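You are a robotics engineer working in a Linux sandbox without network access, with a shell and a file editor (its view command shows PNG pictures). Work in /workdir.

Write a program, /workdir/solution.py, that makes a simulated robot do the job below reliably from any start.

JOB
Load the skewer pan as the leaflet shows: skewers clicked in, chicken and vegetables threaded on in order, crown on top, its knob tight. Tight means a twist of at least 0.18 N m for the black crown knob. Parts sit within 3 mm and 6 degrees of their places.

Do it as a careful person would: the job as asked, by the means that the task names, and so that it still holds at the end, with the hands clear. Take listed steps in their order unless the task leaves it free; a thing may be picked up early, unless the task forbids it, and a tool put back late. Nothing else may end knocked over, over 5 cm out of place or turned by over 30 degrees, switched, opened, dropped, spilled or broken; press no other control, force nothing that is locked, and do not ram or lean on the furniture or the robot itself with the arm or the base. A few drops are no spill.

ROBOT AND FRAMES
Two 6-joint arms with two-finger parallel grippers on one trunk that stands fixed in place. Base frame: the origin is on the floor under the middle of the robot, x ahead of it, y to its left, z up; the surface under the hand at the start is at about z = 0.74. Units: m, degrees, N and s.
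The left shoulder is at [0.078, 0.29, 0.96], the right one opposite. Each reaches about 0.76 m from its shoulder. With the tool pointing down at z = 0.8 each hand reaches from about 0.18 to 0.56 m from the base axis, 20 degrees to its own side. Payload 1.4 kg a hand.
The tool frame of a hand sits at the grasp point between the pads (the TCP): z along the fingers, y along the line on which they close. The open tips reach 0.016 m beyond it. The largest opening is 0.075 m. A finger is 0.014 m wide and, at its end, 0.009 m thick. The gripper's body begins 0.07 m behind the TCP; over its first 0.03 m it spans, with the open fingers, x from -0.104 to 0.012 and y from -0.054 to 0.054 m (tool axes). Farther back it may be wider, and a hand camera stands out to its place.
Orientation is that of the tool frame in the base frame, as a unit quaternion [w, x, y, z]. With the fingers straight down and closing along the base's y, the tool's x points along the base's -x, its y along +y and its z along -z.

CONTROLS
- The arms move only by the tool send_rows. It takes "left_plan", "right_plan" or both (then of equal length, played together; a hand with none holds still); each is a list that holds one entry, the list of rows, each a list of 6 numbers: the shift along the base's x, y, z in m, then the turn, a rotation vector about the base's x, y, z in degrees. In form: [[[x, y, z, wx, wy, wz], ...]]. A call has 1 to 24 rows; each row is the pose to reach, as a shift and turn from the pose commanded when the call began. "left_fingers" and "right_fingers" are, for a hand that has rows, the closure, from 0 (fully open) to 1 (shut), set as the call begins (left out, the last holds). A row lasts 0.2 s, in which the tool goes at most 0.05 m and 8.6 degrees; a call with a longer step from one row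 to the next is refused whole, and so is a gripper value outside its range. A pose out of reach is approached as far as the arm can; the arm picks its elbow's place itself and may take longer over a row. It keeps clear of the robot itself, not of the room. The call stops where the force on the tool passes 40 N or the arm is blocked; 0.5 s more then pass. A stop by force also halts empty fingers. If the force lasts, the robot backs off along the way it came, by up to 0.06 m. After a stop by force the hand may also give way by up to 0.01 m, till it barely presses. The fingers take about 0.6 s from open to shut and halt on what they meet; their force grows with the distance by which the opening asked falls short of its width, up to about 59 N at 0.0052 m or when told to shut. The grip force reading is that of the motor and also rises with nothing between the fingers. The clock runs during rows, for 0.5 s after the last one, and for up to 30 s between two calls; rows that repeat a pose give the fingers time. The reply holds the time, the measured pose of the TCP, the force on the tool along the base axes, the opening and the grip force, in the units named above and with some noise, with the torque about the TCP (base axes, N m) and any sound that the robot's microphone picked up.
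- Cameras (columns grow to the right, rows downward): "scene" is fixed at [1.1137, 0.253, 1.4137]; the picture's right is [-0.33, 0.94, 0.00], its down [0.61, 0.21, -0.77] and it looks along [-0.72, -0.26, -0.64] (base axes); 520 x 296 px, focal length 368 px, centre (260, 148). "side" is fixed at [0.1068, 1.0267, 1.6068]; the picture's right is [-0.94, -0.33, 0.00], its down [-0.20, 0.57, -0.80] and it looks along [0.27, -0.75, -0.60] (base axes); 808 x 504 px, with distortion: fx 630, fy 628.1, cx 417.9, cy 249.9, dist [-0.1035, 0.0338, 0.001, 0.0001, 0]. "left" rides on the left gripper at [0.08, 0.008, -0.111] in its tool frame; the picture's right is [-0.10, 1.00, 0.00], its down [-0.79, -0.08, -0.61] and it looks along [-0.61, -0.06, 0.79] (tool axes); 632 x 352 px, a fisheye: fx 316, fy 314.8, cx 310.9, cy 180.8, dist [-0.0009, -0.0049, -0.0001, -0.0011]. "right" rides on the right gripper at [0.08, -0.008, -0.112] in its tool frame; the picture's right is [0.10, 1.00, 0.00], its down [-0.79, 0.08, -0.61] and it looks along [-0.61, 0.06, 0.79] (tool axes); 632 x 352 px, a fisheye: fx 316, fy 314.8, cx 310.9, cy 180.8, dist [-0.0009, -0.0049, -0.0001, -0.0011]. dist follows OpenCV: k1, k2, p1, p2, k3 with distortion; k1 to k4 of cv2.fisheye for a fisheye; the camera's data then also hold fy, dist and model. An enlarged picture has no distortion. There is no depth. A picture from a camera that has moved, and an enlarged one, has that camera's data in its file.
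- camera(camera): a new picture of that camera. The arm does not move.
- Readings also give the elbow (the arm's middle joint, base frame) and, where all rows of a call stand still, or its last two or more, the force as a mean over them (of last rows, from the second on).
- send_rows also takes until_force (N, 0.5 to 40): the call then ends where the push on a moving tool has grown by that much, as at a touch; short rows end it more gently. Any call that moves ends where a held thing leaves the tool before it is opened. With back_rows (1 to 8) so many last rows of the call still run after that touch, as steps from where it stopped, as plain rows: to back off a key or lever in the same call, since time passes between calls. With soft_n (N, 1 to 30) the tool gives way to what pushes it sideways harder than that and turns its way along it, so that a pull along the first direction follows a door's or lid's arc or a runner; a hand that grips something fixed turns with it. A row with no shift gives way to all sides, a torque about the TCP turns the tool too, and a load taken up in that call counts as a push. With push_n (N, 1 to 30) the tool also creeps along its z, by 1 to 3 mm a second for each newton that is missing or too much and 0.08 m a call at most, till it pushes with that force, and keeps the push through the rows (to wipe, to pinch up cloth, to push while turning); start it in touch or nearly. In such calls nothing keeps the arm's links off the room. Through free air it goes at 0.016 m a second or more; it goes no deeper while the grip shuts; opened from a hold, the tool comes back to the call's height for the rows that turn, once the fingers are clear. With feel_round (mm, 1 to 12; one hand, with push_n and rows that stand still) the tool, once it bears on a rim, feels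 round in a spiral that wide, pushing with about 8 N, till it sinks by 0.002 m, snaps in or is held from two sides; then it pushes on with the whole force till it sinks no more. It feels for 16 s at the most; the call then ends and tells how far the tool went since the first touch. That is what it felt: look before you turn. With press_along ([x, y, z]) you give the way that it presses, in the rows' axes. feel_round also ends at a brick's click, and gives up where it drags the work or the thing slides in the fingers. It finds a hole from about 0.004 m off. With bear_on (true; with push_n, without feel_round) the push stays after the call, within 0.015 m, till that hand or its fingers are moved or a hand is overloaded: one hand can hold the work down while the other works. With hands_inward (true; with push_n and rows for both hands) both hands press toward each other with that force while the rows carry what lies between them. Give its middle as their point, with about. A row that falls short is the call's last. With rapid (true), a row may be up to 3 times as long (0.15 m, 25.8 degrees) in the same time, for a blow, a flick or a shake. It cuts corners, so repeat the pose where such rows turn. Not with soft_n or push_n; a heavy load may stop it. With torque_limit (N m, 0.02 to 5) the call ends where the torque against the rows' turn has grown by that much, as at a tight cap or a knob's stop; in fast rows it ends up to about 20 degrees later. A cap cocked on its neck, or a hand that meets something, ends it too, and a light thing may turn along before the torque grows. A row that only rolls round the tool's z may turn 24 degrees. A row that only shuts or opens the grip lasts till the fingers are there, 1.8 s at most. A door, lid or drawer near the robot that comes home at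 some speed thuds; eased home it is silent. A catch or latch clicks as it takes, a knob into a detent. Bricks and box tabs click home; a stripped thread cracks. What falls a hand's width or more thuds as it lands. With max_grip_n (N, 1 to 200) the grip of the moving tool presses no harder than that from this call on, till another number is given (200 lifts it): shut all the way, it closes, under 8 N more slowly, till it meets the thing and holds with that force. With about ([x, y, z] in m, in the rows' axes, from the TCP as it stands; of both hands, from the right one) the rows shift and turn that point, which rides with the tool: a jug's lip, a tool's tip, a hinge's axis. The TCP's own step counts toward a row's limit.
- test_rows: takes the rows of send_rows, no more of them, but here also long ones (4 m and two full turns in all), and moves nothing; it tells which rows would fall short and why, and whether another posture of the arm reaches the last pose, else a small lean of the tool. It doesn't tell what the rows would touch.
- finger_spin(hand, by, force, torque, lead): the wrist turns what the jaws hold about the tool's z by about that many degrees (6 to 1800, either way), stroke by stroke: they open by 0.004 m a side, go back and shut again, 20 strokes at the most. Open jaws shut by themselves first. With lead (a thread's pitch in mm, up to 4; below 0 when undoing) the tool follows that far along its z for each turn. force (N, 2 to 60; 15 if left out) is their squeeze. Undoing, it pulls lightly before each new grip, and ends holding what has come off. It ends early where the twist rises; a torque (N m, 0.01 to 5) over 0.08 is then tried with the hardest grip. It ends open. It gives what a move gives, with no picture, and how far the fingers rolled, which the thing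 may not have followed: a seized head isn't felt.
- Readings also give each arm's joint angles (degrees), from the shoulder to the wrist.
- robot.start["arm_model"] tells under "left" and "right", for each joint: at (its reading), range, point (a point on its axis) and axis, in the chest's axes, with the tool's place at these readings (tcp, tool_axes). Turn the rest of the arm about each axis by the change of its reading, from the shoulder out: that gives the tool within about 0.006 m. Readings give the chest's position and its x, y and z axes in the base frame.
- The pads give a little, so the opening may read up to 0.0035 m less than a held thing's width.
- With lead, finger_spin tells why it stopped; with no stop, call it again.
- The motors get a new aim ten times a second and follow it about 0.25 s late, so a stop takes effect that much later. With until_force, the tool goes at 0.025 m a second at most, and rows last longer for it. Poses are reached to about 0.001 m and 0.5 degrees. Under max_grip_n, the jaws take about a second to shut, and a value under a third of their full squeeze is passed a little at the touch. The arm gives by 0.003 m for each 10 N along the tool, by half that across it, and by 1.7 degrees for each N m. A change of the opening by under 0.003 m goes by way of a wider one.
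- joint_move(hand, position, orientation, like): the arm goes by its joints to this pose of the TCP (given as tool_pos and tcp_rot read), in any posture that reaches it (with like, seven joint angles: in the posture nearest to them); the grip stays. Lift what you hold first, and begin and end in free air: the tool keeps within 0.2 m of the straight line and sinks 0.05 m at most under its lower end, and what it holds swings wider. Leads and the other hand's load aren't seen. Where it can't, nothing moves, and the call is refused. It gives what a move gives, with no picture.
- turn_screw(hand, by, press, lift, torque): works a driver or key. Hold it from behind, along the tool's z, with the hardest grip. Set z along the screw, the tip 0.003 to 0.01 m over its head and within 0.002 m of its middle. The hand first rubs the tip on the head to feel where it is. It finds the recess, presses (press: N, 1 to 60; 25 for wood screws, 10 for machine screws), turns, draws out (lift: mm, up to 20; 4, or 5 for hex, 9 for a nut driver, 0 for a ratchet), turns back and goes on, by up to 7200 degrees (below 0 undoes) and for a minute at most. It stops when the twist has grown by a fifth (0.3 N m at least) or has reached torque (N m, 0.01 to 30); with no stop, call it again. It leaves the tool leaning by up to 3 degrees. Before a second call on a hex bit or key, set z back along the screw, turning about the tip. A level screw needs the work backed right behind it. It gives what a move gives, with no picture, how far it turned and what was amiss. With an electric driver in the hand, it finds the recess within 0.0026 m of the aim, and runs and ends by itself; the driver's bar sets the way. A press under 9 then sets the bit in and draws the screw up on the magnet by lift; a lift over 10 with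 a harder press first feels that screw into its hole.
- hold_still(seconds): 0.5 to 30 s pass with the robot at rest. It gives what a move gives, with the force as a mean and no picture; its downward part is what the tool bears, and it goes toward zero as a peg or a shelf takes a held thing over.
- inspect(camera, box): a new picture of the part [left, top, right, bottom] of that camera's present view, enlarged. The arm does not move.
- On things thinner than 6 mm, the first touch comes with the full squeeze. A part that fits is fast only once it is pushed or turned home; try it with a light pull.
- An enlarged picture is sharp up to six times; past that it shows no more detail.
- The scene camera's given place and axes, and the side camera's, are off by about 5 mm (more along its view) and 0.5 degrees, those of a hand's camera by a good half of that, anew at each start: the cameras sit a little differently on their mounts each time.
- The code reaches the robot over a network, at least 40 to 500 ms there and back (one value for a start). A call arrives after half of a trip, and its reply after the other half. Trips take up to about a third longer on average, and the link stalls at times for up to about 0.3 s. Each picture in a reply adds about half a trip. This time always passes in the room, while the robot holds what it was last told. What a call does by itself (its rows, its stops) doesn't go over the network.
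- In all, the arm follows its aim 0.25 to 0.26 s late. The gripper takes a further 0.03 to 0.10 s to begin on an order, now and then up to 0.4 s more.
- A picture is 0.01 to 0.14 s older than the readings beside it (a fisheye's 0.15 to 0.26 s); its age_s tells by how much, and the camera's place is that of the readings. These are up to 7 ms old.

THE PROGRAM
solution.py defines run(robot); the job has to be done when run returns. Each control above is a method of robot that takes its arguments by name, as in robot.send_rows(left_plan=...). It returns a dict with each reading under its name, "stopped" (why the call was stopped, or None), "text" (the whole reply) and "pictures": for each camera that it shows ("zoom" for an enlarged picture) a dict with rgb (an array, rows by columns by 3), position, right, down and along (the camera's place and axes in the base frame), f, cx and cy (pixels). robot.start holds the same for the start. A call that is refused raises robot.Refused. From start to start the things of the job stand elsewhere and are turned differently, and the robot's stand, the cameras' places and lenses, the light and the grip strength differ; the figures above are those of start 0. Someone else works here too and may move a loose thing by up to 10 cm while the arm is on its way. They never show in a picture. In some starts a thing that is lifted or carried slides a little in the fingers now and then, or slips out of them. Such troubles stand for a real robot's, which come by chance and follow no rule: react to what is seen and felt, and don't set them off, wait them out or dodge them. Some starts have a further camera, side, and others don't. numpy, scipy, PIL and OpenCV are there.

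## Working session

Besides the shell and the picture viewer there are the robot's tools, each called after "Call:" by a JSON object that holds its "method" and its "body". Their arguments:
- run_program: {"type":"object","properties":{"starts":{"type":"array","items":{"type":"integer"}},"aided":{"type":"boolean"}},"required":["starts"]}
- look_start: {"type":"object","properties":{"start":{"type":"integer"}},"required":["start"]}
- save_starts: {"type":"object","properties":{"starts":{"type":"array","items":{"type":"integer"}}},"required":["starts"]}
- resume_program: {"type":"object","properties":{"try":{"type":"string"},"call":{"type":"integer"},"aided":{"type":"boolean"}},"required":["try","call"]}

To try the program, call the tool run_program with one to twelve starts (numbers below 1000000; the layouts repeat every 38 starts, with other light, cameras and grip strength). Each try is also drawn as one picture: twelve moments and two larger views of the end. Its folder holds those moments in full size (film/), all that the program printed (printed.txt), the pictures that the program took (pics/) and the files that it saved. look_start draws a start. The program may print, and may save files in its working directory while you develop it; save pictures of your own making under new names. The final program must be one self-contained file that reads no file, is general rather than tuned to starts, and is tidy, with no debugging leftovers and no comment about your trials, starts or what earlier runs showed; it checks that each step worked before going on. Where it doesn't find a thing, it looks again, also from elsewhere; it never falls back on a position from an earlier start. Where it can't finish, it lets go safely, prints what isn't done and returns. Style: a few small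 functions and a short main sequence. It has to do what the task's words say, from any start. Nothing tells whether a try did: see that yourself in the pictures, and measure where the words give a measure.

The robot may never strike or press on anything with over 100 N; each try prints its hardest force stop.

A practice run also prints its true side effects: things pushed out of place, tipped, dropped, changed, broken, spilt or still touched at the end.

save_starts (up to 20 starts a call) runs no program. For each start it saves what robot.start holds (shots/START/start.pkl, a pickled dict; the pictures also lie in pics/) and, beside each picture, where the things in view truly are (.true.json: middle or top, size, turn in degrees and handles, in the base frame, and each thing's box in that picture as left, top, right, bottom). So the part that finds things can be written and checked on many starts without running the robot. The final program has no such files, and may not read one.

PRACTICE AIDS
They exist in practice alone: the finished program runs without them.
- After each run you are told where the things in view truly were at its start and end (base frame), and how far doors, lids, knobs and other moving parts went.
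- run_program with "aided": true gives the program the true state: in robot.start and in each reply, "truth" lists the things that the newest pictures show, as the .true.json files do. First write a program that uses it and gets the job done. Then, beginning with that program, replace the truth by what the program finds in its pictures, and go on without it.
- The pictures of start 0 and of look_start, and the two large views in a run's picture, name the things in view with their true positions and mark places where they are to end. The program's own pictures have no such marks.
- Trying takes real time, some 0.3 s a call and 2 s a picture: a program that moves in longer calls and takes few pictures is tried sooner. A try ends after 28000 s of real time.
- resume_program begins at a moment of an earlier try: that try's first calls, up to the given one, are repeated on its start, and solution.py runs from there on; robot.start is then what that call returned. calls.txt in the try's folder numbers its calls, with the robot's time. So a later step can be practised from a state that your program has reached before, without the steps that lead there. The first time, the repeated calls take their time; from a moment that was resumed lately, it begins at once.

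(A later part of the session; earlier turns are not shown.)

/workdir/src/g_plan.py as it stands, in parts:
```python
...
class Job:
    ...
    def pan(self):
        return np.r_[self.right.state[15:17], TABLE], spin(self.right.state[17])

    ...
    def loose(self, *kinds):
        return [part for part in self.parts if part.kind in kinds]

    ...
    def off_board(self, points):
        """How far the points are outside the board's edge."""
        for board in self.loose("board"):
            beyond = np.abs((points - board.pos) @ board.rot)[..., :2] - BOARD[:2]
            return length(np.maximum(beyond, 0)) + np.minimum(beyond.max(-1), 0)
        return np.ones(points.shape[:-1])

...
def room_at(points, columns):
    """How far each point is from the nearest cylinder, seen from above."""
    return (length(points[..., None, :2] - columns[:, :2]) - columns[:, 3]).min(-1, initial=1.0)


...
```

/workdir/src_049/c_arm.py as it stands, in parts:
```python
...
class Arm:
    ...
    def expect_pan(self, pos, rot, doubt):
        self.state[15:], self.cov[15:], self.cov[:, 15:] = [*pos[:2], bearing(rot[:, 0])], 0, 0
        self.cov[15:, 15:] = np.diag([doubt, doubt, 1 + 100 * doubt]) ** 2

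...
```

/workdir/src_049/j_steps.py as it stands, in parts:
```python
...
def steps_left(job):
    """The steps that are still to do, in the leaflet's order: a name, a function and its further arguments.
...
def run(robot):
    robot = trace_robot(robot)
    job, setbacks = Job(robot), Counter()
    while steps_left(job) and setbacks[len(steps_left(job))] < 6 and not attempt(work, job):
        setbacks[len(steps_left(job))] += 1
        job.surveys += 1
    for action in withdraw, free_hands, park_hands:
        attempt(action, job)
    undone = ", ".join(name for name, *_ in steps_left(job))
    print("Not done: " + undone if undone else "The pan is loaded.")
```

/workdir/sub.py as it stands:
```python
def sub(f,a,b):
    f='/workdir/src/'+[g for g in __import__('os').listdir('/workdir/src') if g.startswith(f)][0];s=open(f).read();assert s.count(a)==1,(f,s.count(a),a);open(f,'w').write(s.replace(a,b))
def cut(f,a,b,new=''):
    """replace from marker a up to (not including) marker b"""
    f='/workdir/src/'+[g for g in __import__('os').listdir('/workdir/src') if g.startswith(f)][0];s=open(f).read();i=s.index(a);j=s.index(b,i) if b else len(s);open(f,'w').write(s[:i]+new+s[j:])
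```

```bash
cd /workdir; sed -n 1,20p src/g_plan.py; sed -n 185,235p src/g_plan.py; ls runs/052_start215/ | head -20; ls -la --time-style=full-iso runs/052_start215/log.txt runs/052_start177/log.txt
```

```text
# ---------------------------------------------------------------- planning

EASY_REACH, PINCH = 0.51, 0.028
# Held by its rim the pan trails: it turns by the moment of the shift about its middle, over this radius squared.
GYRATION = 0.0707
# The leans of the hand for work on the pan, and for handling at the limits of the reach as well.
WORKING_LEANS = (10, 15, 20, 5, 25, 0, 30, 35, -10, 40, 45)
LEANS = WORKING_LEANS + (-20, -25, -29, -32)
# For sliding a piece: the roll of the hand and its leans. Rolled, it reaches farthest.
SLIDING = [(0, (0, -10, -20, -25, -30)), (90, (55, 50, 60, 45, 65)), (-90, (55, 50, 60, 45, 65))]
# The edges of the box round the hand that the robot keeps away from its own body, in the tool frame.
GUARD = np.mgrid[0.021:1, -0.06:0.06:2j, -0.1:0.016:12j].reshape(3, -1).T


class Job:
    """The arms and what is known of the table."""

    def __init__(self, robot):
        last = swung(middle + shift, pos + shift, rot, twist)
        trail = np.cross(spin(twist / 2) @ (point - middle), shift)[2] / GYRATION ** 2
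        room = np.interp(abs(trail - np.radians(twist)), [0.1, 0.3], [0.015, 0])
        room = room and min(room, clearance(job, pos, rot, PINCH, others), clearance(job, *last, PINCH, loose))
        return [(pos, rot), (pos + UP * 0.06, rot), last, (last[0] + UP * 0.04, last[1])], room

    middle, columns = job.pan()[0], job.columns()
    loose = columns[length(columns[:, :2] - middle[:2]) > 0.101]
    return leg


def sliding(job, part, shift, roll):
    """The leg that sets the shut fingertips on a piece of food, with the hand rolled about them, and slides it."""
    def leg(level):
        rot = level @ spin(roll)
        pos = part.pos + UP * PIECE - rot @ (0.016 * UP - 0.005 * unit(rot[2] * FLAT))
        poses = [(pos + way_out(rot) * 0.03, rot), (pos, rot), (pos + shift, rot)]
        rooms = [clearance(job, *pose, 0.0, columns) for pose in poses[1:]]
        return poses, min(rooms) * (0.5 if job.has_failed(part, rot) else 1)

    columns = job.columns(without=part)
    return leg


def ease(arm, poses):
    """From 0, if a pose is out of reach, to 1, if the elbow is well bent in all of them."""
    postures = list(takewhile(lambda q: q is not None, (arm.solve(*pose, arm.middle, bend=27) for pose in poses)))
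    return len(postures) == len(poses) and np.interp(min(q[2] for q in postures), [27, 34, 54], [0.15, 0.2, 1])


def best_heading(arm, point, lean, leg):
    """Of the attitudes with this lean, the one in which a leg is roomiest and well within reach; and its rating."""
    rated, best = [], (0.0, None)
    for swerve in np.arange(-105, 120, 15) - bearing(point - arm.base) % 15:
        rot = attitude(bearing(point - arm.base) + swerve, lean)
        poses, room = leg(rot)
        rated.append((min(room, 0.015) * (1 - 0.002 * abs(swerve)), swerve, rot, poses))
    for rating, _, rot, poses in sorted(rated, reverse=True):
        if rating > best[0]:
            rating *= ease(arm, poses)
            best = (rating, rot) if rating > best[0] else best
    return best


def plan(arm, *stages, leans=LEANS):
    """The rating and the first attitude of the best way through stages, each a point and a leg.

    All stages lean alike, so that a part stays level. The attitude is None if there is no way.
    """
    best = 0.0003, None
    for lean in leans:
calls.txt
film
film.png
log.txt
pics
printed.txt
solution.py
survey1.pkl
survey10.pkl
survey11.pkl
survey2.pkl
survey3.pkl
survey4.pkl
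survey5.pkl
survey6.pkl
survey7.pkl
survey8.pkl
survey9.pkl
t001_spot.jpg
t002_spot.jpg
-rw-r--r-- 1 agent agent 68929 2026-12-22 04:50:50.091321280 +0000 runs/052_start177/log.txt
-rw-r--r-- 1 agent agent 96034 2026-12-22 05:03:52.063348231 +0000 runs/052_start215/log.txt
```

```bash
cd /workdir; f=runs/052_start215/log.txt; sed -n 375,407p $f | cut -c1-150; echo ...; sed -n 502,523p $f | cut -c1-150; echo ...; sed -n 824,834p $f | cut -c1-150; grep -n -E "TROUB" runs/051_start215/log.txt | cut -c1-120 | head -20; grep -n -i -E "courgette .*(7[3-6][0-9])" $f | cut -c1-170 | head -20
```

```text
STEP carrot on skewer 2 711.2
plan pass left [(10, 0)]
  [221] carrot 0.75 [380.5 290.3 737.4] [-5.1  4.1 -0.1]
  [222] face 0.66 [380.0 290.9 737.2] [-5.6  4.0 -0.1]
  tint [72.8 52.0]
  grasp t 729.8 err [  9.1 -21.0  76.4] [-0.1 -0.3 -0.4] F [0.2, 0.4, 4.3] gap 0.0589 []
  [223] carrot 0.77 [378.7 292.5 732.5] [-5.4  3.5 -0.1]
  [224] face 0.81 [378.5 293.2 731.9] [-3.4  3.3 -0.1]
  grasp t 735.6 err [ 0.3 -1.5 16.0] [ 0.1 -0.2 -0.1] F [0.9, 1.2, 4.4] gap 0.0589 []
  [225] carrot 0.82 [380.0 292.5 731.5] [-3.4  3.0 -0.1]
  [226] face 0.90 [380.2 293.1 731.1] [-2.3  2.6 -0.1]
  grasp t 738.6 err [-1.3 -1.5  2.1] [-0.2  0.1  0.3] F [1.2, -1.7, 6.9] gap 0.0589 []
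  lifted t 743.3 p [378.1 289.7 786.4] F [-1.5, 1.5, -5.3] gap 0.032 []
plan put [400.0 220.0 740.0] [(10, -15)]
  vacant 285 117 9
plan carrot 8.3 [(40, 45)]
  [227] carrot 0.89 [386.9 224.6 745.1] [  4.4  -1.7 -15.3]
  [228] face 0.93 [386.7 224.5 745.5] [  1.7  -0.3 -15.4]
  grasp t 772.9 err [-14.0 -14.2  56.7] [-0.2  0.0  0.2] F [-0.4, 0.7, 3.5] gap 0.058 []
  [229] carrot 0.94 [382.9 226.8 745.9] [  1.4  -0.5 -15.4]
  [230] face 0.83 [382.5 226.7 746.1] [  1.3  -0.1 -15.4]
  grasp t 778.3 err [ 4.6 -2.7  9.1] [-0.2  0.0  0.0] F [0.8, 0.5, 3.5] gap 0.058 []
  [231] carrot 0.95 [382.3 226.5 745.8] [  1.3  -0.2 -15.4]
  [232] face 0.86 [381.9 226.3 745.9] [  1.2  -0.1 -15.4]
  grasp t 782.2 err [ 0.6 -1.3  8.9] [-0.2 -0.1 -0.1] F [-0.5, -0.8, 3.3] gap 0.058 []
  [233] carrot 0.96 [382.3 225.9 745.3] [  1.2  -0.1 -15.4]
  [234] face 0.86 [382.0 225.6 745.3] [  1.1   0.1 -15.4]
  grasp t 784.9 err [3.1 2.0 8.8] [ 0.6 -0.8 -0.4] F [-1.9, -3.7, 5.8] gap 0.058 []
  [235] carrot 0.96 [382.8 225.3 745.5] [  1.2   0.0 -15.4]
  [236] face 0.84 [382.5 225.1 745.6] [  1.1  -0.0 -15.4]
  grasp t 787.7 err [4.2 4.5 8.8] [ 1.2 -1.2 -0.5] F [-1.3, -3.3, 6.2] gap 0.058 []
TROUBLE the fingers do not get round the carrot
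Setback: the fingers do not get round the carrot
...
STEP carrot on skewer 2 877.1
plan carrot 7.5 [(35, 75)]
  [296] carrot 0.91 [384.3 223.5 747.5] [5.3 0.8 0.0]
  [297] face 0.95 [384.4 223.4 747.5] [ 1.7  0.4 -0.0]
  grasp t 946.1 err [-18.4 -17.5  58.5] [-0.4 -0.1  0.5] F [-0.1, 0.6, 3.5] gap 0.0577 []
  [298] carrot 0.95 [382.7 224.4 746.0] [1.5 0.1 0.0]
  [299] face 0.93 [382.6 224.1 746.0] [1.2 0.0 0.0]
  grasp t 951.5 err [ 0.2 -3.3  8.4] [-0.3  0.5 -0.2] F [-0.6, -2.6, 4.4] gap 0.0577 []
  [300] carrot 0.93 [382.9 225.2 746.6] [ 1.3 -0.0  0.0]
  [301] face 0.94 [382.8 224.9 746.8] [ 1.4 -0.1  0.0]
  grasp t 955.6 err [-1.0 -4.5  8.2] [-0.6  0.2 -0.3] F [-3.8, -6.3, 2.8] gap 0.0577 []
  [302] carrot 0.93 [383.3 225.3 746.9] [ 1.5 -0.2  0.0]
  [303] face 0.94 [383.2 224.9 747.0] [ 1.5 -0.1  0.0]
  grasp t 959.5 err [-1.5  0.9  9.0] [ 0.0  0.2 -0.2] F [-0.4, -0.8, 4.0] gap 0.0577 []
  [304] carrot 0.95 [382.2 225.0 746.3] [ 1.5 -0.1  0.0]
  [305] face 0.93 [382.0 224.7 746.3] [1.3 0.1 0.0]
  grasp t 962.2 err [1.7 3.8 8.0] [ 0.7 -0.9  0.4] F [1.9, 5.0, 7.8] gap 0.0576 []
  [306] carrot 0.95 [383.2 224.9 746.4] [1.4 0.1 0.0]
  [307] face 0.95 [383.2 224.5 746.5] [ 1.3 -0.2  0.0]
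  grasp t 965.0 err [4.4 7.6 7.7] [ 2.0 -1.7  0.0] F [4.3, 8.1, 7.7] gap 0.0576 []
TROUBLE the fingers do not get round the carrot
Setback: the fingers do not get round the carrot
...
STEP courgette on skewer 3 1434.7
plan pass left [(40, -75)]
  [496] courgette 0.56 [592.0  15.2 738.4] [-0.7  4.0 -0.0]
  [497] face 0.62 [592.6  15.5 738.0] [-1.0  3.4 -0.0]
  grasp t 1456.9 err [-36.4  18.0  69.8] [-0.6 -0.2 -0.4] F [1.9, 0.2, 3.7] gap 0.0678 []
  [498] courgette 0.51 [598.6  16.8 734.9] [-0.8  3.9 -0.0]
  [499] face 0.44 [599.9  17.4 734.3] [-1.3  3.3 -0.0]
  grasp t 1462.9 err [-5.4 -3.2 16.3] [-1.0 -0.5  0.1] F [2.1, 1.0, 3.2] gap 0.0678 []
  [500] courgette 0.31 [599.0  17.4 736.4] [-1.2  2.6 -0.0]
TROUBLE the courgette is not where it was
Setback: the courgette is not where it was
124:TROUBLE the pan is not where it was
769:TROUBLE the carrot is not where it was
958:TROUBLE the left arm was stopped: stopped in row 8 (left hand): the arm was blocked; the commanded pose is now the m
960:TROUBLE the left arm does not reach [0.7 0.1 0.8]
962:TROUBLE the left arm does not reach [0.7 0.1 0.8]
964:TROUBLE the left arm does not reach [0.7 0.1 0.8]
966:TROUBLE the left arm does not reach [0.7 0.1 0.8]
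968:TROUBLE the left arm does not reach [0.7 0.1 0.8]
970:TROUBLE the left arm does not reach [0.7 0.1 0.8]
39:  [28] courgette 0.82 [576.7  17.0 743.9] [0.0 2.3 0.0]
90:  [62] courgette 0.79 [738.2 277.5 744.0] [-2.7 10.9 -0.0]
96:  [66] courgette 0.91 [593.2 300.8 744.2] [-1.8 10.8  0.0]
327:  [193] courgette 0.66 [605.9 318.3 744.2] [-3.5  5.9 -0.3]
331:  [195] courgette 0.69 [606.5 320.7 739.0] [-2.9  5.5 -0.2]
334:  [197] courgette 0.78 [607.1 321.6 736.8] [-3.1  4.0 -0.3]
342:  [199] courgette 0.88 [458.5 100.3 751.6] [ -0.3  -0.8 -30.1]
346:  [201] courgette 0.83 [455.4 101.4 753.0] [  1.1  -0.8 -30.1]
349:  [203] courgette 0.93 [453.9 100.6 753.7] [  0.8  -0.2 -30.1]
352:  [205] courgette 0.88 [453.8 100.2 753.4] [  0.6  -0.0 -30.1]
431:  [252] courgette 0.85 [574.8  17.6 744.1] [-1.0  2.1 -0.0]
458:  [268] courgette 0.74 [737.1 279.4 743.0] [-3.4 11.2  0.5]
554:  [328] courgette 0.78 [573.0  20.6 743.9] [-1.0  1.6 -0.0]
589:  [349] courgette 0.73 [731.5 276.1 743.3] [-1.7 10.3  0.0]
620:  [367] courgette 0.84 [584.5  -6.9 743.8] [-2.1  6.3 -0.0]
656:  [382] courgette 0.76 [603.5   7.0 733.0] [-4.0  1.5 -0.2]
704:  [412] courgette 0.86 [571.4  15.0 743.7] [-0.8  2.2 -0.0]
729:  [427] courgette 0.75 [737.2 282.8 743.4] [ 2.8 10.7 -2.2]
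826:  [496] courgette 0.56 [592.0  15.2 738.4] [-0.7  4.0 -0.0]
829:  [498] courgette 0.51 [598.6  16.8 734.9] [-0.8  3.9 -0.0]
```

```bash
cd /workdir; cat src/i_survey.py | sed -n 58,200p; grep -n -A28 "^def measure(" src/*.py | cut -d- -f3- | cut -c1-130
```

```text
def hide_stacks(job, view):
    for index, count in enumerate(job.stacks):
        if count > 0:
            ends = [job.socket(index) + UP * height for height in (0, 0.005 + PIECE * count)]
            view.hide(np.vstack([ring(end, 0.028, 12)[:, 0] for end in ends]))


def scan(job, arm):
    """Look over one half of the table for loose parts."""
    park(job.left if arm is job.right else job.right)
    if not arm.calibrated:
        arm.expect_pan(*job.pan(), 0.002)
        travel(arm, arm.base + [0.25, -0.15, 1.04], attitude(-35, 10))
        calibrate(job, arm)
    for view in overlooks(job, arm):
        hide_stacks(job, view)
        spot_hardware(job, arm, view, "block")
        if min(job.stacks) < len(LAYERS):
            spot_food(job, arm, view)
        for kind in "board", "crown", "knob":
            if kind not in job.mounted:
                spot_hardware(job, arm, view, kind)
        spot_skewers(job, arm, view)


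def piece_seated(job, index):
    """Whether the next piece of a skewer is seen in its place."""
    piece, seat = Part(LAYERS[job.stacks[index]][index], job.next_seat(index)), job.next_seat(index)
    view = job.right.look(seat + UP * 0.015, 0.045)
    return measure(view, piece, 0.002, 2) and piece.support > 0.45 and length(piece.pos - seat) < 0.005


def visit(job, point):
    """Take the right hand's camera to several views of a point in the pan, pausing at each."""
    arm = job.right
    for heading in bearing(point - arm.base) + np.array([0, -40, 40]):
        poses = (viewpoint(arm, point, attitude(heading, lean), 0.95) for lean in range(0, 50, 5))
        for pose in islice((pose for pose in poses if arm.solve(*pose, arm.middle) is not None), 1):
            travel(arm, *pose)
            if sight_pan(job, arm, arm.look(), 0.001):
                yield


def review(job, index):
    """See what has come of the unfinished work at a socket."""
    if job.stacks[index] > 0 or job.stacks[index] == 0 and job.clicked(index):
        job.stacks[index] += job.stacks[index] < len(LAYERS) and any(
            piece_seated(job, index) for _ in visit(job, job.next_seat(index)))
    elif any(skewer_at(job.right, job.socket(index)) for _ in visit(job, job.socket(index))):
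        job.stacks[index] = 0
    else:
        job.stacks[index], job.sounds[index][:] = -1, []


def survey(job):
    """Find the pan, free the hands and find all the loose parts anew."""
    find_pan(job)
    if job.right.held and job.right.held.kind == "skewer":
        return
    if job.current is not None and not job.right.held:
        review(job, job.current)
    job.current = None
    for arm in job.right, job.left:
        if arm.held:
            put_aside(job, arm)
    job.parts = job.loose("board")
    for count, arm in enumerate([job.right, job.left] * 2):
        if job.missing() or count == 1 and min(job.stacks) < len(LAYERS):
            job.surveys += count == 2
            scan(job, arm)
    job.places += [job.pan()[0][:2]] + [part.pos[:2] for part in job.parts]
    trace_parts(job)
src/e_find.py:44:def measure(view, part, shift, tilt):
    """Bring a part's pose up to date, given how far it may be off in m and in degrees; tells whether it was seen."""
    spread = [shift, shift, min(shift, 0.005), tilt, tilt, 0.01]
    if part.kind in FOOD:
        tilts = [np.eye(3)] + [turn(0.4 * towards(angle)) for angle in range(0, 360, 60) if tilt > 10]
        fits = [locate(view, part.shape, part.pos, rot @ part.rot, spread, 0.0008) for rot in tilts]
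        pos, rot, support = max(fits, key=lambda found: found[2] - 0.05 * (found is not fits[0]))
        trace(part.kind, view, part.shape, pos, rot, support)
        if not edge_on((view.pos - pos) @ rot):
            close = locate(view, lambda eye: face_shape(eye, part.kind), pos, rot, [0.0012] * 3 + [3, 3, 0.01])
            trace("face", view, lambda eye: face_shape(eye, part.kind), *close)
            pos, rot, support = *(close[:2] if close[2] > 0.4 else (pos, rot)), (support + close[2]) / 2
    else:
        spread[5] = 0.01 if part.kind == "skewer" else 3 + tilt
        pos, rot, support = locate(view, part.shape, part.pos, part.rot, spread)
        trace(part.kind, view, part.shape, pos, rot, support)
    if support > 0.35:
        part.pos, part.rot, part.support = pos, rot, support
    return support > 0.35


def measure_held(arm, view):
    """Measure how the part sits in the fingers, in which it may have slid or turned, and leave it out of the view."""
    (pos, rot), held = arm.pose(), arm.held
    part, pads = Part(held.kind, pos + rot @ held.pos, rot @ held.rot), pos + PADS * rot[:, 2]
    if not measure(view, part, 0.0015, 2) or part.support < 0.75 * held.support:
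        axes = [rot[:, 1]] + [part.rot[:, 2]] * (held.kind in ("crown", "knob"))
        angles = np.arange(-84, 85, 12) if held.kind in FOOD else np.arange(-24, 25, 8)
        turns = [turn(axis * angle) for axis in axes for angle in np.radians(angles)]
```

```bash
cd /workdir; f=runs/052_start215/log.txt; sed -n 60,128p $f | grep -vE "peaks|tint" | cut -c1-190; echo; echo ==051; sed -n 55,100p runs/051_start215/log.txt | grep -vE "peaks|tint" | cut -c1-190; grep -n -A42 "^def sight_pan" src/*.py | cut -d- -f3- | cut -c1-130
```

```text
  [42] knob 0.30 [ 552.5 -281.3  741.6] [ 0.2  0.1 62.2]
  [43] knob 0.21 [ 331.6 -323.3  740.9] [-0.0 -0.2 15.9]
  [44] knob 0.20 [ 334.3 -323.8  739.8] [ 0.0  0.0 -3.7]
  [45] knob 0.24 [ 332.7 -322.5  740.5] [-0.0 -0.0 34.8]
  [46] knob 0.20 [ 271.7 -338.3  741.2] [ 0.0 -0.1 28.9]
  [47] knob 0.15 [ 269.4 -337.0  741.1] [ 0.0 -0.2 10.1]
  [48] knob 0.19 [ 273.2 -337.8  739.5] [ 0.1 -0.1 48.4]
  LATE [ 0.0 -1.1  2.0  0.0  0.1  0.1] t 97.6 p [ 485.4 -119.3 1052.7] F [-11.5, -1.4, -5.5] gap 0.075 []
  [49] carrot 0.95 [689.8  60.1 744.8] [ 4.1 -1.6  0.9]
  [50] face 0.76 [689.8  60.3 744.6] [1.9 0.1 0.9]
  [51] knob 0.57 [ 553.8 -284.9  740.4] [ 0.3 -0.3 -8.0]
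  [52] knob 0.73 [ 554.0 -285.5  739.3] [  0.1   0.2 -15.2]
  [53] knob 0.33 [ 553.0 -282.7  741.6] [ 0.1 -0.1 17.2]
  [54] knob 0.27 [ 814.3 -103.2  741.9] [ 0.1  0.1 14.2]
  [55] knob 0.24 [ 810.3 -102.0  738.6] [ 0.0 -0.2 -3.3]
  [56] knob 0.33 [ 811.8 -102.1  738.8] [ 0.1 -0.1 34.5]
  [57] spot 0.47 [586.3 -72.5 729.8] [ -0.7   5.8 -75.0]
  [58] pan 0.44 [590.4 -75.5 725.2] [ -0.9   5.4 -76.0]
  [59] pan 0.40 [ 618.1 -129.6  738.4] [ -0.4   0.2 -83.3]
  [60] pan 0.26 [ 616.9 -132.9  734.8] [ -0.5   0.7 -82.6]
  [61] pan 0.40 [ 623.4 -126.3  738.5] [  0.0   0.1 -82.6]
  [62] courgette 0.79 [738.2 277.5 744.0] [-2.7 10.9 -0.0]
  [63] face 0.46 [738.1 277.2 743.9] [-2.0 11.7  0.1]
  [64] chicken 0.65 [700.5 351.5 743.8] [ 0.9 -1.5  0.0]
  [65] face 0.50 [701.3 351.2 744.2] [ 1.8 -0.0 -0.0]
  [66] courgette 0.91 [593.2 300.8 744.2] [-1.8 10.8  0.0]
  [67] face 0.67 [593.0 300.1 744.0] [-1.8 11.4  0.0]
  [68] chicken 0.87 [513.8 281.9 744.6] [-1.2  3.0 -0.0]
  [69] face 0.42 [514.4 281.8 744.6] [-0.8  4.5  0.0]
  [70] carrot 0.86 [554.0 190.1 744.4] [-4.0  2.2 -0.0]
  [71] face 0.60 [554.2 189.7 744.6] [-4.4  4.0  0.1]
  [72] chicken 0.71 [475.3 350.7 744.3] [ 0.6  3.9 -0.0]
  [73] face 0.82 [474.6 351.3 744.3] [-1.0  2.2 -0.0]
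  [74] board 0.65 [530.9 201.0 739.5] [  0.2   0.1 176.5]
  [75] board 0.49 [568.3 233.3 741.3] [ 0.1  0.1 86.5]
  [76] board 0.57 [485.2 179.4 741.5] [-0.5 -0.2 87.7]
  [77] squash 0.73 [600.5 158.4 743.7] [ 2.4  8.0 -0.0]
  [78] face 0.59 [600.8 159.1 743.7] [ 2.0  8.2 -0.0]
  [79] carrot 0.80 [377.5 282.7 743.6] [-4.4  8.8  0.1]
  [80] face 0.63 [377.9 282.6 743.7] [-4.0  8.3  0.1]
  LATE [-0.0 -1.3  1.8 -2.6 -0.3 -0.3] t 172.3 p [ 475.1  122.2 1046.5] F [-8.4, 2.1, -4.8] gap 0.0749 []
  [81] carrot 0.91 [712.5  31.4 744.9] [-5.6 -6.5  0.3]
  [82] face 0.59 [712.9  31.0 745.4] [-5.8 -7.8  0.3]
  [83] board 0.97 [554.3 198.0 740.4] [  0.0   0.2 176.1]
  [84] board 0.52 [586.9 160.9 741.2] [ 0.1 -0.0 86.1]
PARTS 20 ['crow 0.79 t0 18', 'bloc 0.98 t0 [ 417.0 -101.0]', 'cour 0.85 t1 0', 'squa 0.77 t2 5', 'squa 0.92 t0 1', 'skew 0.93 t0 2', 'skew 0.97 t0 2', 'skew 0.83 t1 47', 'carr 0.85 t1 8', 'k

==051
  [39] knob 0.85 [ 555.9 -280.9  735.8] [ 0.3  0.5 47.6]
  [40] knob 0.33 [ 553.4 -281.3  739.0] [-0.1 -0.0 27.4]
  [41] knob 0.38 [ 554.2 -280.1  738.6] [ 0.1 -0.0 61.9]
  [42] carrot 0.95 [688.8  62.5 745.1] [ 4.3 -1.6  0.9]
  [43] face 0.69 [688.9  62.5 745.0] [ 1.5 -0.3  0.9]
  [44] spot 0.51 [617.4 -98.3 693.4] [ -1.5  -4.4 -82.7]
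  [45] pan 0.59 [619.4 -95.3 694.5] [ -1.0   4.3 -85.2]
  [46] pan 0.60 [ 620.4 -129.3  739.7] [ -0.8   0.8 -87.1]
  [47] pan 0.55 [ 628.9 -122.0  741.7] [  0.3   0.0 -86.9]
  [48] pan 0.59 [ 624.4 -124.2  738.0] [ -0.1   0.3 -87.3]
  [49] courgette 0.80 [759.8 307.1 744.5] [ 0.6  1.0 -0.0]
  [50] face 0.76 [760.3 307.1 745.4] [ 0.4 -0.5  0.0]
  [51] chicken 0.78 [506.1 299.9 744.9] [ 3.6 -3.7 -1.0]
  [52] face 0.51 [505.2 299.5 744.9] [ 4.5 -5.6 -1.0]
  [53] chicken 0.75 [709.4 385.5 745.3] [-1.2  3.3 -0.0]
  [54] face 0.86 [709.6 385.5 745.4] [-1.3  4.1  0.0]
  [55] courgette 0.94 [592.1 324.3 745.6] [2.9 2.6 0.0]
  [56] face 0.36 [592.8 324.4 745.9] [ 2.8  4.1 -0.0]
  [57] carrot 0.84 [553.3 203.5 746.4] [ 2.3  1.0 -0.2]
  [58] face 0.37 [553.5 203.0 746.8] [ 2.7  0.9 -0.2]
  [59] chicken 0.79 [456.3 370.3 745.3] [-4.1  4.9  0.0]
  [60] face 0.67 [455.7 370.6 745.4] [-4.6  3.8 -0.1]
  [61] board 0.94 [519.9 223.9 746.2] [ 0.3 -0.3 -0.3]
  [62] board 0.38 [522.6 320.3 742.3] [-0.7 -0.4 -1.5]
  [63] board 0.58 [491.2 186.9 740.5] [-0.1 -0.0 91.9]
  [64] squash 0.95 [627.1 182.0 745.4] [ 0.8 -1.6 -0.0]
  [65] face 0.67 [627.2 181.9 745.8] [ 0.6 -1.3  0.0]
  [66] carrot 1.00 [370.2 305.1 746.4] [ 1.8  0.1 -0.0]
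src/e_find.py:5:def sight_pan(job, arm, view, doubt=0.0005, found=None):
    """Correct the arm's calibration and the pan's place by a view; tells whether the pan was seen.

    It is sought where it is expected, or else near the pose in which it has been found in this view.
    """
    q = arm.links() - arm.state[:6] - arm.skew

    def place(x):
        pos, axes = arm.camera(x[:18], q + x[18:])
        rot = view.axes @ axes.T
        return view.pos + rot @ (np.r_[x[15:17], TABLE] - pos), rot @ spin(x[17])

    cov = np.diag(np.square([0] * 15 + [doubt, doubt, 400 * doubt] + [0.1] * 6))
    cov[:18, :18] += arm.cov
    x = np.r_[arm.state, np.zeros(6)]
    if found:
        miss, slopes = slopes_of(lambda y: np.r_[place(y)[0] - found[0], 0.2 * turn_of(place(y)[1] @ found[1].T)], x)
        x = x - cov @ slopes.T @ np.linalg.solve(slopes @ cov @ slopes.T + 0.003 ** 2 * np.eye(6), miss)
    x, cov, support = fit(view, job.pan_shape, place, x, cov)
    trace("pan", view, job.pan_shape, *place(x), support)
    if support > 0.33:
        arm.state, arm.skew, arm.cov = x[:18], x[18:], cov[:18, :18]
        view.pos, view.axes = arm.camera(arm.state, q + x[18:])
    return support > 0.33


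def locate(view, shape, pos, rot, spread, detail=0.00025):
    """Position, axes and support of a shape near a guess; spread gives the doubt in m and in degrees."""
    def place(x):
        return pos + x[:3], turn(np.radians(x[3:])) @ rot

    x, _, support = fit(view, shape, place, np.zeros(6), np.diag(np.square(spread)), detail)
    return (*place(x), support)


def best_fit(fits):
    return max(fits, key=lambda found: found[2])


def measure(view, part, shift, tilt):
    """Bring a part's pose up to date, given how far it may be off in m and in degrees; tells whether it was seen."""
    spread = [shift, shift, min(shift, 0.005), tilt, tilt, 0.01]
    if part.kind in FOOD:
```

```bash
cd /workdir; grep -n -i "board" src/[a-j]_*.py | cut -c1-170; grep -n -E "board (0\.[6-9]|1)" runs/052_start177/log.txt runs/046_start177/log.txt runs/051_start215/log.txt| cut -c1-150 | head -20; sed -n 929,947p runs/052_start177/log.txt | grep -E "grasp|plan" | cut -c1-150;  sed -n 1069,1090p runs/052_start177/log.txt | grep -E "grasp|plan|carrot" | cut -c1-150; grep -n -A22 "^def taking" src/g_plan.py | cut -d- -f2-; grep -n -A26 "^def best_slide" src/g_plan.py | cut -d- -f2-;  grep -n -A30 "^def spot_hardware" src/f_*.py | cut -d- -f2-; grep -n -A12 "def missing" src/g_plan.py | cut -d- -f2-
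```

```text
src/d_shapes.py:14:BOARD = np.array([0.115, 0.15, 0.01])
src/d_shapes.py:91:def board_shape(eye):
src/d_shapes.py:92:    return rectangle(BOARD, 140)
src/d_shapes.py:152:        return {"skewer": skewer_shape, "block": block_shape, "board": board_shape, "crown": crown_shape,
src/d_shapes.py:176:        if self.kind == "board":
src/f_search.py:7:HARDWARE = {"board": (BOARD[2], 180, None), "block": (BLOCK_TOP, 180, 0.08), "crown": (0.004, 120, 0.08),
src/f_search.py:121:    if kind == "board":
src/g_plan.py:70:    def off_board(self, points):
src/g_plan.py:71:        """How far the points are outside the board's edge."""
src/g_plan.py:72:        for board in self.loose("board"):
src/g_plan.py:73:            beyond = np.abs((points - board.pos) @ board.rot)[..., :2] - BOARD[:2]
src/g_plan.py:106:    """How far the hand stays from the cylinders, the robot's beam and, but for the fingertips, table and board.
src/g_plan.py:115:    floor = (low[:, 2] - TABLE - BOARD[2] * (job.off_board(low) < 0.005)).min(initial=1.0)
src/g_plan.py:151:    This one takes a part: squarely, with no finger on the board's edge, and not in a way that has failed before.
src/g_plan.py:157:        if job.off_board(part.pos) > 0.015:
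src/g_plan.py:159:            rooms.append(max(job.off_board(tips).min() - 0.004, 0.004))
src/g_plan.py:272:    usable, spots = (room > 0.02) & (np.abs(job.off_board(grid)) > radius + 0.012) & job.on_table(grid), []
src/g_plan.py:275:            spots.append(spot + UP * BOARD[2] * (job.off_board(spot) < 0))
src/g_plan.py:288:    free = np.minimum(room_at(track, columns), job.off_board(track)).min(0) > part.size()[0] + 0.002
src/g_plan.py:320:            if (np.minimum(room_at(track, fixed), job.off_board(track[:, :3])) - track[:, 3]).min() > 0.008:
src/h_move.py:76:    if inward and part.pos[0] < BEAM[0] + 0.06 and job.off_board(part.pos) > 0.025:
src/i_survey.py:78:        for kind in "board", "crown", "knob":
src/i_survey.py:124:    job.parts = job.loose("board")
runs/052_start177/log.txt:96:  [61] board 0.90 [526.8 220.0 735.7] [-0.2  0.4  0.3]
runs/052_start177/log.txt:133:  [84] board 0.84 [518.5 217.2 738.6] [0.1 0.1 0.1]
runs/052_start177/log.txt:134:  [85] board 0.67 [482.2 182.4 740.6] [-0.1  0.0 89.9]
runs/052_start177/log.txt:835:  [492] board 0.60 [239.1 454.1 734.9] [ 0.0 -1.3  0.4]
runs/052_start177/log.txt:839:  [495] board 0.74 [568.3 191.7 739.7] [ 0.0 -0.1 91.3]
runs/052_start177/log.txt:841:  [496] board 0.94 [532.6 225.4 737.3] [ 0.2 -0.1  1.3]
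runs/046_start177/log.txt:76:  [46] board 0.92 [524.9 220.3 735.7] [  0.6   0.4 179.9]
runs/046_start177/log.txt:86:  [52] board 0.87 [525.1 220.6 739.0] [  1.2  -0.3 179.4]
runs/046_start177/log.txt:90:  [53] board 0.88 [520.7 216.6 738.7] [  0.3  -0.2 179.5]
runs/046_start177/log.txt:91:  [54] board 0.64 [484.7 182.0 739.5] [ 0.1  0.0 89.4]
runs/046_start177/log.txt:817:  [477] board 0.93 [521.2 217.0 737.0] [  -0.5   -0.7 -179.4]
runs/046_start177/log.txt:822:  [480] board 0.95 [525.8 218.6 738.8] [  -0.5    0.4 -179.6]
runs/046_start177/log.txt:823:  [481] board 0.72 [561.1 184.3 739.9] [-0.0 -0.0 90.4]
runs/046_start177/log.txt:825:  [482] board 0.94 [524.4 216.7 736.6] [0.4 0.3 0.4]
runs/051_start215/log.txt:92:  [61] board 0.94 [519.9 223.9 746.2] [ 0.3 -0.3 -0.3]
runs/051_start215/log.txt:103:  [68] board 0.83 [522.7 226.1 740.9] [ -0.6  -0.6 179.2]
runs/051_start215/log.txt:108:  [70] board 0.61 [496.2 175.8 741.5] [-0.3 -0.1 89.5]
runs/051_start215/log.txt:205:  [128] board 0.93 [515.8 222.8 744.4] [ 0.6 -0.3 -0.4]
runs/051_start215/log.txt:214:  [134] board 0.60 [497.2 189.7 737.3] [ 0.7  0.3 89.5]
runs/051_start215/log.txt:217:  [136] board 0.79 [521.2 227.3 739.3] [ -0.1  -1.1 179.0]
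plan pass left [(45, 0)]
  grasp t 1631.6 err [-48.2 -11.9  66.9] [ 0.2  0.2 -0.3] F [2.0, 0.1, 3.1] gap 0.0579 []
  grasp t 1636.4 err [-0.5  3.1 12.5] [0.1 0.2 0.4] F [2.3, -0.4, 4.0] gap 0.0579 []
  grasp t 1639.7 err [-1.5  0.7 10.2] [0.2 0.2 0.2] F [0.4, 0.2, 3.9] gap 0.0579 []
  grasp t 1641.9 err [ 6.2 -3.7 10.3] [-0.6 -1.9 -0.1] F [-11.2, 6.4, 4.6] gap 0.0579 []
  grasp t 1644.3 err [ 7.4 -1.5 10.4] [-0.4 -2.2 -0.2] F [-4.6, 1.8, 7.1] gap 0.0579 []
STEP carrot on skewer 3 1864.6
plan pass right [(45, 30)]
  [633] carrot 0.91 [613.4  54.4 744.4] [ 2.2 -3.0  0.0]
  grasp t 1925.6 err [-48.7 -13.7  58.3] [-0.3  0.7  0.1] F [1.5, 0.5, 3.3] gap 0.0585 []
  [635] carrot 0.96 [612.1  55.6 743.8] [ 0.4 -0.7  0.0]
  grasp t 1930.4 err [-0.3 -4.3  7.4] [-0.5  0.4 -0.0] F [-0.7, -1.3, 3.4] gap 0.0585 []
  [637] carrot 0.98 [612.0  55.5 743.5] [ 0.5 -0.6  0.0]
  grasp t 1933.8 err [ 0.4 -1.2  7.7] [-0.3  0.3 -0.0] F [-1.1, -1.1, 4.0] gap 0.0585 []
  [639] carrot 0.90 [611.7  54.9 743.3] [ 0.7 -0.6  0.0]
  grasp t 1935.9 err [3.4 1.2 6.8] [ 0.3 -0.5 -0.2] F [1.0, 0.4, 5.7] gap 0.0585 []
  [641] carrot 0.78 [611.0  54.9 743.2] [ 0.5 -0.3  0.0]
  grasp t 1938.2 err [6.6 5.0 6.4] [ 1.3 -1.5 -0.2] F [1.3, 0.7, 4.3] gap 0.0585 []
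TROUBLE the fingers do not get round the carrot
Setback: the fingers do not get round the carrot
Not done: carrot on skewer 3, squash on skewer 1, crown, knob, tight
148:def taking(job, arm, part):
    """A leg is a function that gives for an attitude the poses to reach and the room that they leave.

    This one takes a part: squarely, with no finger on the board's edge, and not in a way that has failed before.
    """
    def leg(rot):
        poses, gap = approach(arm, part, rot), opening_for(part, rot)
        rooms = [np.interp(abs(rot[:, 1] @ part.rot[:, 2]), [0.13, 0.25, 0.45], [0.015, 0.004, 0])]
        rooms += [0.002] * job.has_failed(part, rot)
        if job.off_board(part.pos) > 0.015:
            tips = poses[2][0] + np.array([[0, gap / 2 + 0.005, 0.012], [0, -gap / 2 - 0.005, 0.012]]) @ rot.T
            rooms.append(max(job.off_board(tips).min() - 0.004, 0.004))
        return poses, min(rooms + [clearance(job, *pose, gap, columns) for pose in poses[::2] if min(rooms) > 0])

    columns = job.columns(without=part)
    return leg


def putting(job, part, seat, top, without=None):
    """The leg that brings a part down on a seat, with the TCP coming from the height top, and the seat in view."""
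    def leg(rot):
        pos = grasp_point(Part(part.kind, seat), rot)
        poses = [(at_height(pos, top), rot), (pos, rot)]
279:def best_slide(job, part):
    """The rating and the attitude of the best way to slide a piece of food to a handier place, the arm and the leg."""
    def awkwardness(points):
        far = np.min([length((points - arm.base) * FLAT) for arm in (job.left, job.right)], 0) - 0.6
        near = BEAM[0] + 0.1 - points[..., 0]
        return np.maximum(far, 0) + np.maximum(near, 0) - 0.5 * np.minimum(room_at(points, columns), 0.06)

    columns, shifts = job.columns(part), fan(np.arange(0.02, 0.13, 0.01), np.arange(0, 360, 15))
    track = part.pos + np.linspace(0.3, 1, 8)[:, None, None] * shifts
    free = np.minimum(room_at(track, columns), job.off_board(track)).min(0) > part.size()[0] + 0.002
    gains = (awkwardness(part.pos) - awkwardness(track[-1]) - 0.15 * length(shifts)) * free * job.on_table(track[-1])
    if gains.max() <= 0.008:
        return 0, None, None, None
    legs = [(sliding(job, part, shifts[np.argmax(gains)], roll), leans) for roll, leans in SLIDING]
    return max(((*plan(arm, (part.pos, leg), leans=leans), arm, leg)
                for arm in (job.left, job.right) for leg, leans in legs), key=lambda option: option[0])


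def pan_track(job, shift, twist):
    """Cylinders that cover the ground which the pan and its handle sweep, in the order of the move."""
    pos, rot = job.pan()
    return np.array([[*(pos + shift * share + spin(twist * share) @ rot[:, 0] * reach), radius]
                     for share in np.linspace(0.2, 1, 7) for reach, radius in PAN_DISCS])


def remoteness(job, shift, twist):
    """How far beyond easy reach the pan would be after a move; a socket behind the post makes it worse."""
142:def spot_hardware(job, arm, view, kind):
    """Look for a part of which there is one, and keep the most convincing sighting."""
    (height, period, radius), best = HARDWARE[kind], max([0.42] + [part.support for part in job.loose(kind)])
    if best >= 0.7:
        return
    chart = Chart(view, height)
    for pos, rot in chart.matches(Part(kind, ORIGIN).shape, period, likeness(job, chart, kind), 0.35):
        close = arm.look(pos + UP * height, radius) if radius else view
        for part in variants(kind, pos, rot):
            measure(close, part, 0.005 if kind == "block" else 0.003, 1)
            outline = part.shape(UP + 0.001)[:, 0] @ part.rot.T + part.pos
            part.support *= sample(close.clear, close.pixels(outline)).mean()
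            part.support -= kind == "knob" and max(unevenness(close, part.pos + UP * KNOB) - 0.13, 0)
            if part.support > best:
                job.parts, best = [other for other in job.parts if other.kind != kind] + [part], part.support


def skewer_at(arm, hole):
    """The skewer that stands in a hole, if one is seen there."""
    part = Part("skewer", hole)
    return part if measure(arm.look(hole + UP * 0.05, 0.08), part, 0.002, 1) and part.support > 0.5 else None


def spot_skewers(job, arm, view):
    for block in job.loose("block") if job.missing()["skewer"] else []:
        for hole in block.pos + BLOCK_HOLES @ block.rot.T + UP * BLOCK_TOP:
            unknown = all(length((other.pos - hole) * FLAT) > 0.025 for other in job.loose("skewer"))
            if unknown and view.shows(hole) and (part := skewer_at(arm, hole)):
                job.parts.append(part)
33:    def missing(self):
        """How many parts of each kind are still needed and not found."""
        needed = [layer[index] for index, count in enumerate(self.stacks) for layer in LAYERS[max(count, 0):]]
        needed += ["skewer"] * self.stacks.count(-1) + [kind for kind in ("crown", "knob") if kind not in self.mounted]
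        return Counter(needed) - Counter(part.kind for part in self.parts + [self.right.held] if part)

    def pan(self):
        return np.r_[self.right.state[15:17], TABLE], spin(self.right.state[17])

    def pan_shape(self, eye):
        return pan_shape(eye, self.stacks, "crown" in self.mounted)

    def socket(self, index):
```

```bash
cd /workdir; rm -rf src_052; cp -r src src_052; python - <<'E'
from sub import *
sub('g_','''        return np.maximum(far, 0) + np.maximum(near, 0) - 0.5 * np.minimum(room_at(points, columns), 0.06)
''','''        room = np.minimum(room_at(points, columns), job.off_board(points) + 0.02)
        return np.maximum(far, 0) + np.maximum(near, 0) - 0.5 * np.minimum(room, 0.06)
''')
sub('i_','''    if not arm.calibrated:
        arm.expect_pan(*job.pan(), 0.002)
''','''    if not arm.calibrated:
        arm.state, arm.cov = np.zeros(18), arm.first_cov.copy()
        arm.expect_pan(*job.pan(), 0.002)
''')
sub('i_','''    job.parts = job.loose("board")
''','''    job.parts = job.loose("board") if job.left.calibrated else []
''')
sub('j_','''        job.surveys += 1
''','''        job.surveys += 1
        job.left.calibrated &= setbacks[len(steps_left(job))] not in (2, 4)
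''')
E
sed -n 17,34p src/g_plan.py; sed -n 66,80p src/g_plan.py; cat dev.py | head -50; cat simplan.py | head -70
```

```text
class Job:
    """The arms and what is known of the table."""

    def __init__(self, robot):
        self.right, self.left = Arm(robot, "right"), Arm(robot, "left")
        self.parts, self.stacks, self.mounted, self.surveys = [], [-1, -1, -1], [], 0
        self.current, self.sounds = None, [[], [], []]
        self.places, self.botched, self.occupied = [], [], []

    def attend(self, index):
        """Turn to a socket: what is heard from now on comes from its skewer."""
        self.current, self.right.heard = index, self.sounds[index]

    def clicked(self, index):
        return self.sounds[index][-1:] == ["snap"]

    def missing(self):
        """How many parts of each kind are still needed and not found."""
    def on_table(self, points):
        """Which of the points lie between places where parts have been seen."""
        return Delaunay(self.places).find_simplex(points[..., :2]) >= 0

    def off_board(self, points):
        """How far the points are outside the board's edge."""
        for board in self.loose("board"):
            beyond = np.abs((points - board.pos) @ board.rot)[..., :2] - BOARD[:2]
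            return length(np.maximum(beyond, 0)) + np.minimum(beyond.max(-1), 0)
        return np.ones(points.shape[:-1])

    def columns(self, without=None):
        """Rows of x, y, top and radius: upright cylinders that enclose everything but the one part or stack."""
        pos, rot = self.pan()
        columns = [(pos + rot @ [reach, 0, RIM], radius) for reach, radius in PAN_DISCS]
import pickle,json,glob,sys,os,types
for f in sorted(glob.glob('/workdir/src/[a-z]_*.py'))+['/workdir/src/dbg.py']: exec(compile(open(f).read(),f,'exec'))
from mont import mont
OUT='/workdir/pics/'
np.set_printoptions(suppress=True,linewidth=200,precision=2,floatmode='fixed')
def truth(i):
    T={}
    for f in glob.glob(f'/workdir/shots/{i}/pics/*.true.json'):
        for t in json.load(open(f))['things']: T[(t['name'],tuple(t['centre']))]=t
    return list(T.values())
def start(i): return pickle.load(open(f'/workdir/shots/{i}/start.pkl','rb'))
def load(f):
    f=f.replace('.png','').replace('.json','')
    d=json.load(open(f+'.json'));d={k:np.array(v) if isinstance(v,list) else v for k,v in d.items()}
    d['rgb']=cv2.imread(f+'.png')[:,:,::-1].copy();return d
_M=pickle.load(open('/workdir/runs/012_start30/cal.pkl','rb'))[4:6]
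def mkarm(side,i=0):
    st=start(i);st['arm_model'],st['chest position']=_M
    return Arm(types.SimpleNamespace(start=st),side)
def views(run):
    """Logged views of a run as View objects (needs the calls' pictures in order)."""
    log=pickle.load(open(f'/workdir/runs/{run}/views.pkl','rb'))
    files=[f for f in sorted(glob.glob(f'/workdir/runs/{run}/pics/*.png'),key=lambda f:int(os.path.basename(f).split('_')[0])) if not os.path.basename(f).startswith('000') and 'scene' not in f and 'side' not in f]
    cs=[int(l.split()[0]) for l in open(f'/workdir/runs/{run}/calls.txt') if l.split()[-1] in ('camera','inspect')]
    files=[files[np.searchsorted(cs,l['n'],'right')-1] for l in log] if len(files)!=len(log) else files
    out=[]
    for l,f in zip(log,files):
        v=View(load(f),l['pos'],l['axes']);v.log=l;v.file=f;pos,rot=l['tool']
        body = np.array([[x, y, z] for x in (-0.06, 0.014) for y in (-0.055, 0.055) for z in (-0.064, -0.1)])
        for corners in finger(1, l['gap']), finger(-1, l['gap']), body: v.hide(corners @ rot.T + pos)
        out.append(v)
    return out
def ortho(v,c,half,n=400):
    g=np.mgrid[half:-half:n*1j,half:-half:n*1j].transpose(1,2,0)
    return sample(v.rgb,v.pixels(c+np.concatenate([g,0*g[...,:1]],-1)))
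def mkjob(i):
    st=start(i);st['arm_model'],st['chest position']=_M;T=truth(i)
    sk=sorted([t for t in T if 'steel' in t['name']],key=lambda t:-t['centre'][1])
    st['truth']=[t for t in T if 'steel' not in t['name']]+sk
    robot=types.SimpleNamespace(start=st);job=Job(robot);job.parts=true_parts(robot)
    c,yaw=pan_truth({'truth':[t for t in T if t['name']=='skewer pan']})
    for A in job.left,job.right: A.state[15:]=[*c[:2],yaw]
    return job
print=_print
def runjob(run,n=1):
    d=pickle.load(open(f'/workdir/runs/{run}/survey{n}.pkl','rb'));i=int(run.split('start')[1])%38
    st=start(i);st['arm_model'],st['chest position']=_M;job=Job(types.SimpleNamespace(start=st))
    job.parts=[Part(*p[:3]) for p in d['parts']];job.left.state,job.right.state=d['states']
    job.places=[job.pan()[0][:2]]+[p.pos[:2] for p in job.parts];return job
def drawjob(job,extra=[]):
# offline: run the step planning with teleporting hands
from dev import *
import dev,time,sys
G=vars(dev);out=[]
def take(job,arm,part,rot):
    job.parts.remove(part);pos=grasp_point(part,rot);arm.held=Part(part.kind,(part.pos-pos)@rot,rot.T@part.rot);arm.at=(pos,rot)
    arm.pose=lambda q=None:arm.at
    out.append('%s%s%d'%('' if arm.side=='right' else 'L',part.kind[:3],round(lean_of(rot))))
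def set_down(job,arm,spot,rot):
    job.parts.append(Part(arm.held.kind,spot,spin(bearing(rot@arm.held.rot[:,0]))));arm.held=None;out.append('>%d'%round(lean_of(rot)))
def slide(job,part,least):
    rating,level,arm,leg=best_slide(job,part)
    if rating<=least: return False
    P=leg(level)[0];part.pos=part.pos+P[2][0]-P[1][0];out.append('SLIDE');return True
G.update(slide=slide,take=take,set_down=set_down,trace_plan=lambda *a:None)
def sim(job):
    arm=job.right;done=[ORIGIN,0]
    for shift,twist in islice(iter(lambda: next_tow(job),None),3):
        arm.state[15:]+=[*shift[:2],twist];out.append('(s%d t%d)'%(length(shift)*1000,twist))
    out.append('pan%.2f rem%d|'%(length((job.pan()[0]-arm.base)*FLAT),remoteness(job,ORIGIN,0)*1000));make_room(job);out.append('|')
    while steps_left(job):
        name,step,*a=steps_left(job)[0]
        if step is click_in: rot=fetch(job,'skewer',job.socket(a[0]),TABLE+.175);job.stacks[a[0]]=0;job.sounds[a[0]]=['snap']
        elif step is thread:
            if not any(job.stacks): make_room(job)
            i=a[0];entry=SKEWER-COLLAR-PIECE*job.stacks[i]
            rot=fetch(job,LAYERS[job.stacks[i]][i],job.next_seat(i)+UP*(entry-.04),TABLE+.195,i);job.stacks[i]+=1
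        elif step is put_crown: rot=fetch(job,'crown',job.pan()[0]+UP*SHOULDER,TABLE+.205);job.mounted.append('crown')
        elif step is start_knob: rot=fetch(job,'knob',job.pan()[0]+UP*(SHOULDER+HUB),TABLE+.21);job.mounted+=['knob','tight']
        arm.held=None;out.append(',')
if __name__=='__main__':
  for run in sys.argv[1:]:
    out.clear();t=time.time()
    try: sim(runjob(run))
    except Trouble as e: out.append(str(e))
    print(run,'%ds'%(time.time()-t),''.join(o if o[0] in '>,' else ' '+o for o in out),flush=True)
```

```bash
cd /workdir; python - <<'E'
from sub import *
sub('i_','''    job.parts = job.loose("board") if job.left.calibrated else []
''','''    job.parts = job.loose("board")
''')
sub('j_','''        job.left.calibrated &= setbacks[len(steps_left(job))] not in (2, 4)
''','''        if setbacks[len(steps_left(job))] % 2 == 0:
            job.distrust_left()
''')
sub('g_','''    def clicked(self, index):
''','''    def distrust_left(self):
        """Have the next survey calibrate the left arm anew and measure the board again."""
        self.left.calibrated = False
        for board in self.loose("board"):
            board.support = 0.0

    def clicked(self, index):
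''')
E
sed -i "s/out.append('SLIDE')/out.append('SLIDE[%d %d off%d]'%(*(P[2][0]-P[1][0])[:2]*1000,job.off_board(part.pos)*1000))/" simplan.py
L=$(cd runs; ls -d 051_start* 052_start177); A=$(echo $L | cut -d' ' -f1-7); B=$(echo $L | cut -d' ' -f8-)
(timeout 100 python simplan.py $A > a.log 2>&1 &  timeout 100 python simplan.py $B > b.log 2>&1; wait); cat a.log b.log | cut -c1-330; grep -c "plan slide" runs/051_start*/log.txt | tr '\n' ' '
```

```text
051_start200 61s  (s40 t0) pan0.46 rem0| | ske20, ske10, ske10, squ25, chi30, cou25, car30, cou0, Lchi45>35 chi15, cou45>40 cou25, squ25, Lcar30>25 car15, Lchi0>0 chi25, Lcar10>-10 car10, Lsqu10>10 squ10, cro10, kno10,
runs/051_start200/log.txt:0 runs/051_start202/log.txt:0 runs/051_start203/log.txt:0 runs/051_start205/log.txt:0 runs/051_start206/log.txt:0 runs/051_start207/log.txt:0 runs/051_start210/log.txt:2 runs/051_start211/log.txt:1 runs/051_start214/log.txt:0 runs/051_start215/log.txt:3 runs/051_start219/log.txt:0 runs/051_start221/log.txt:0 
```

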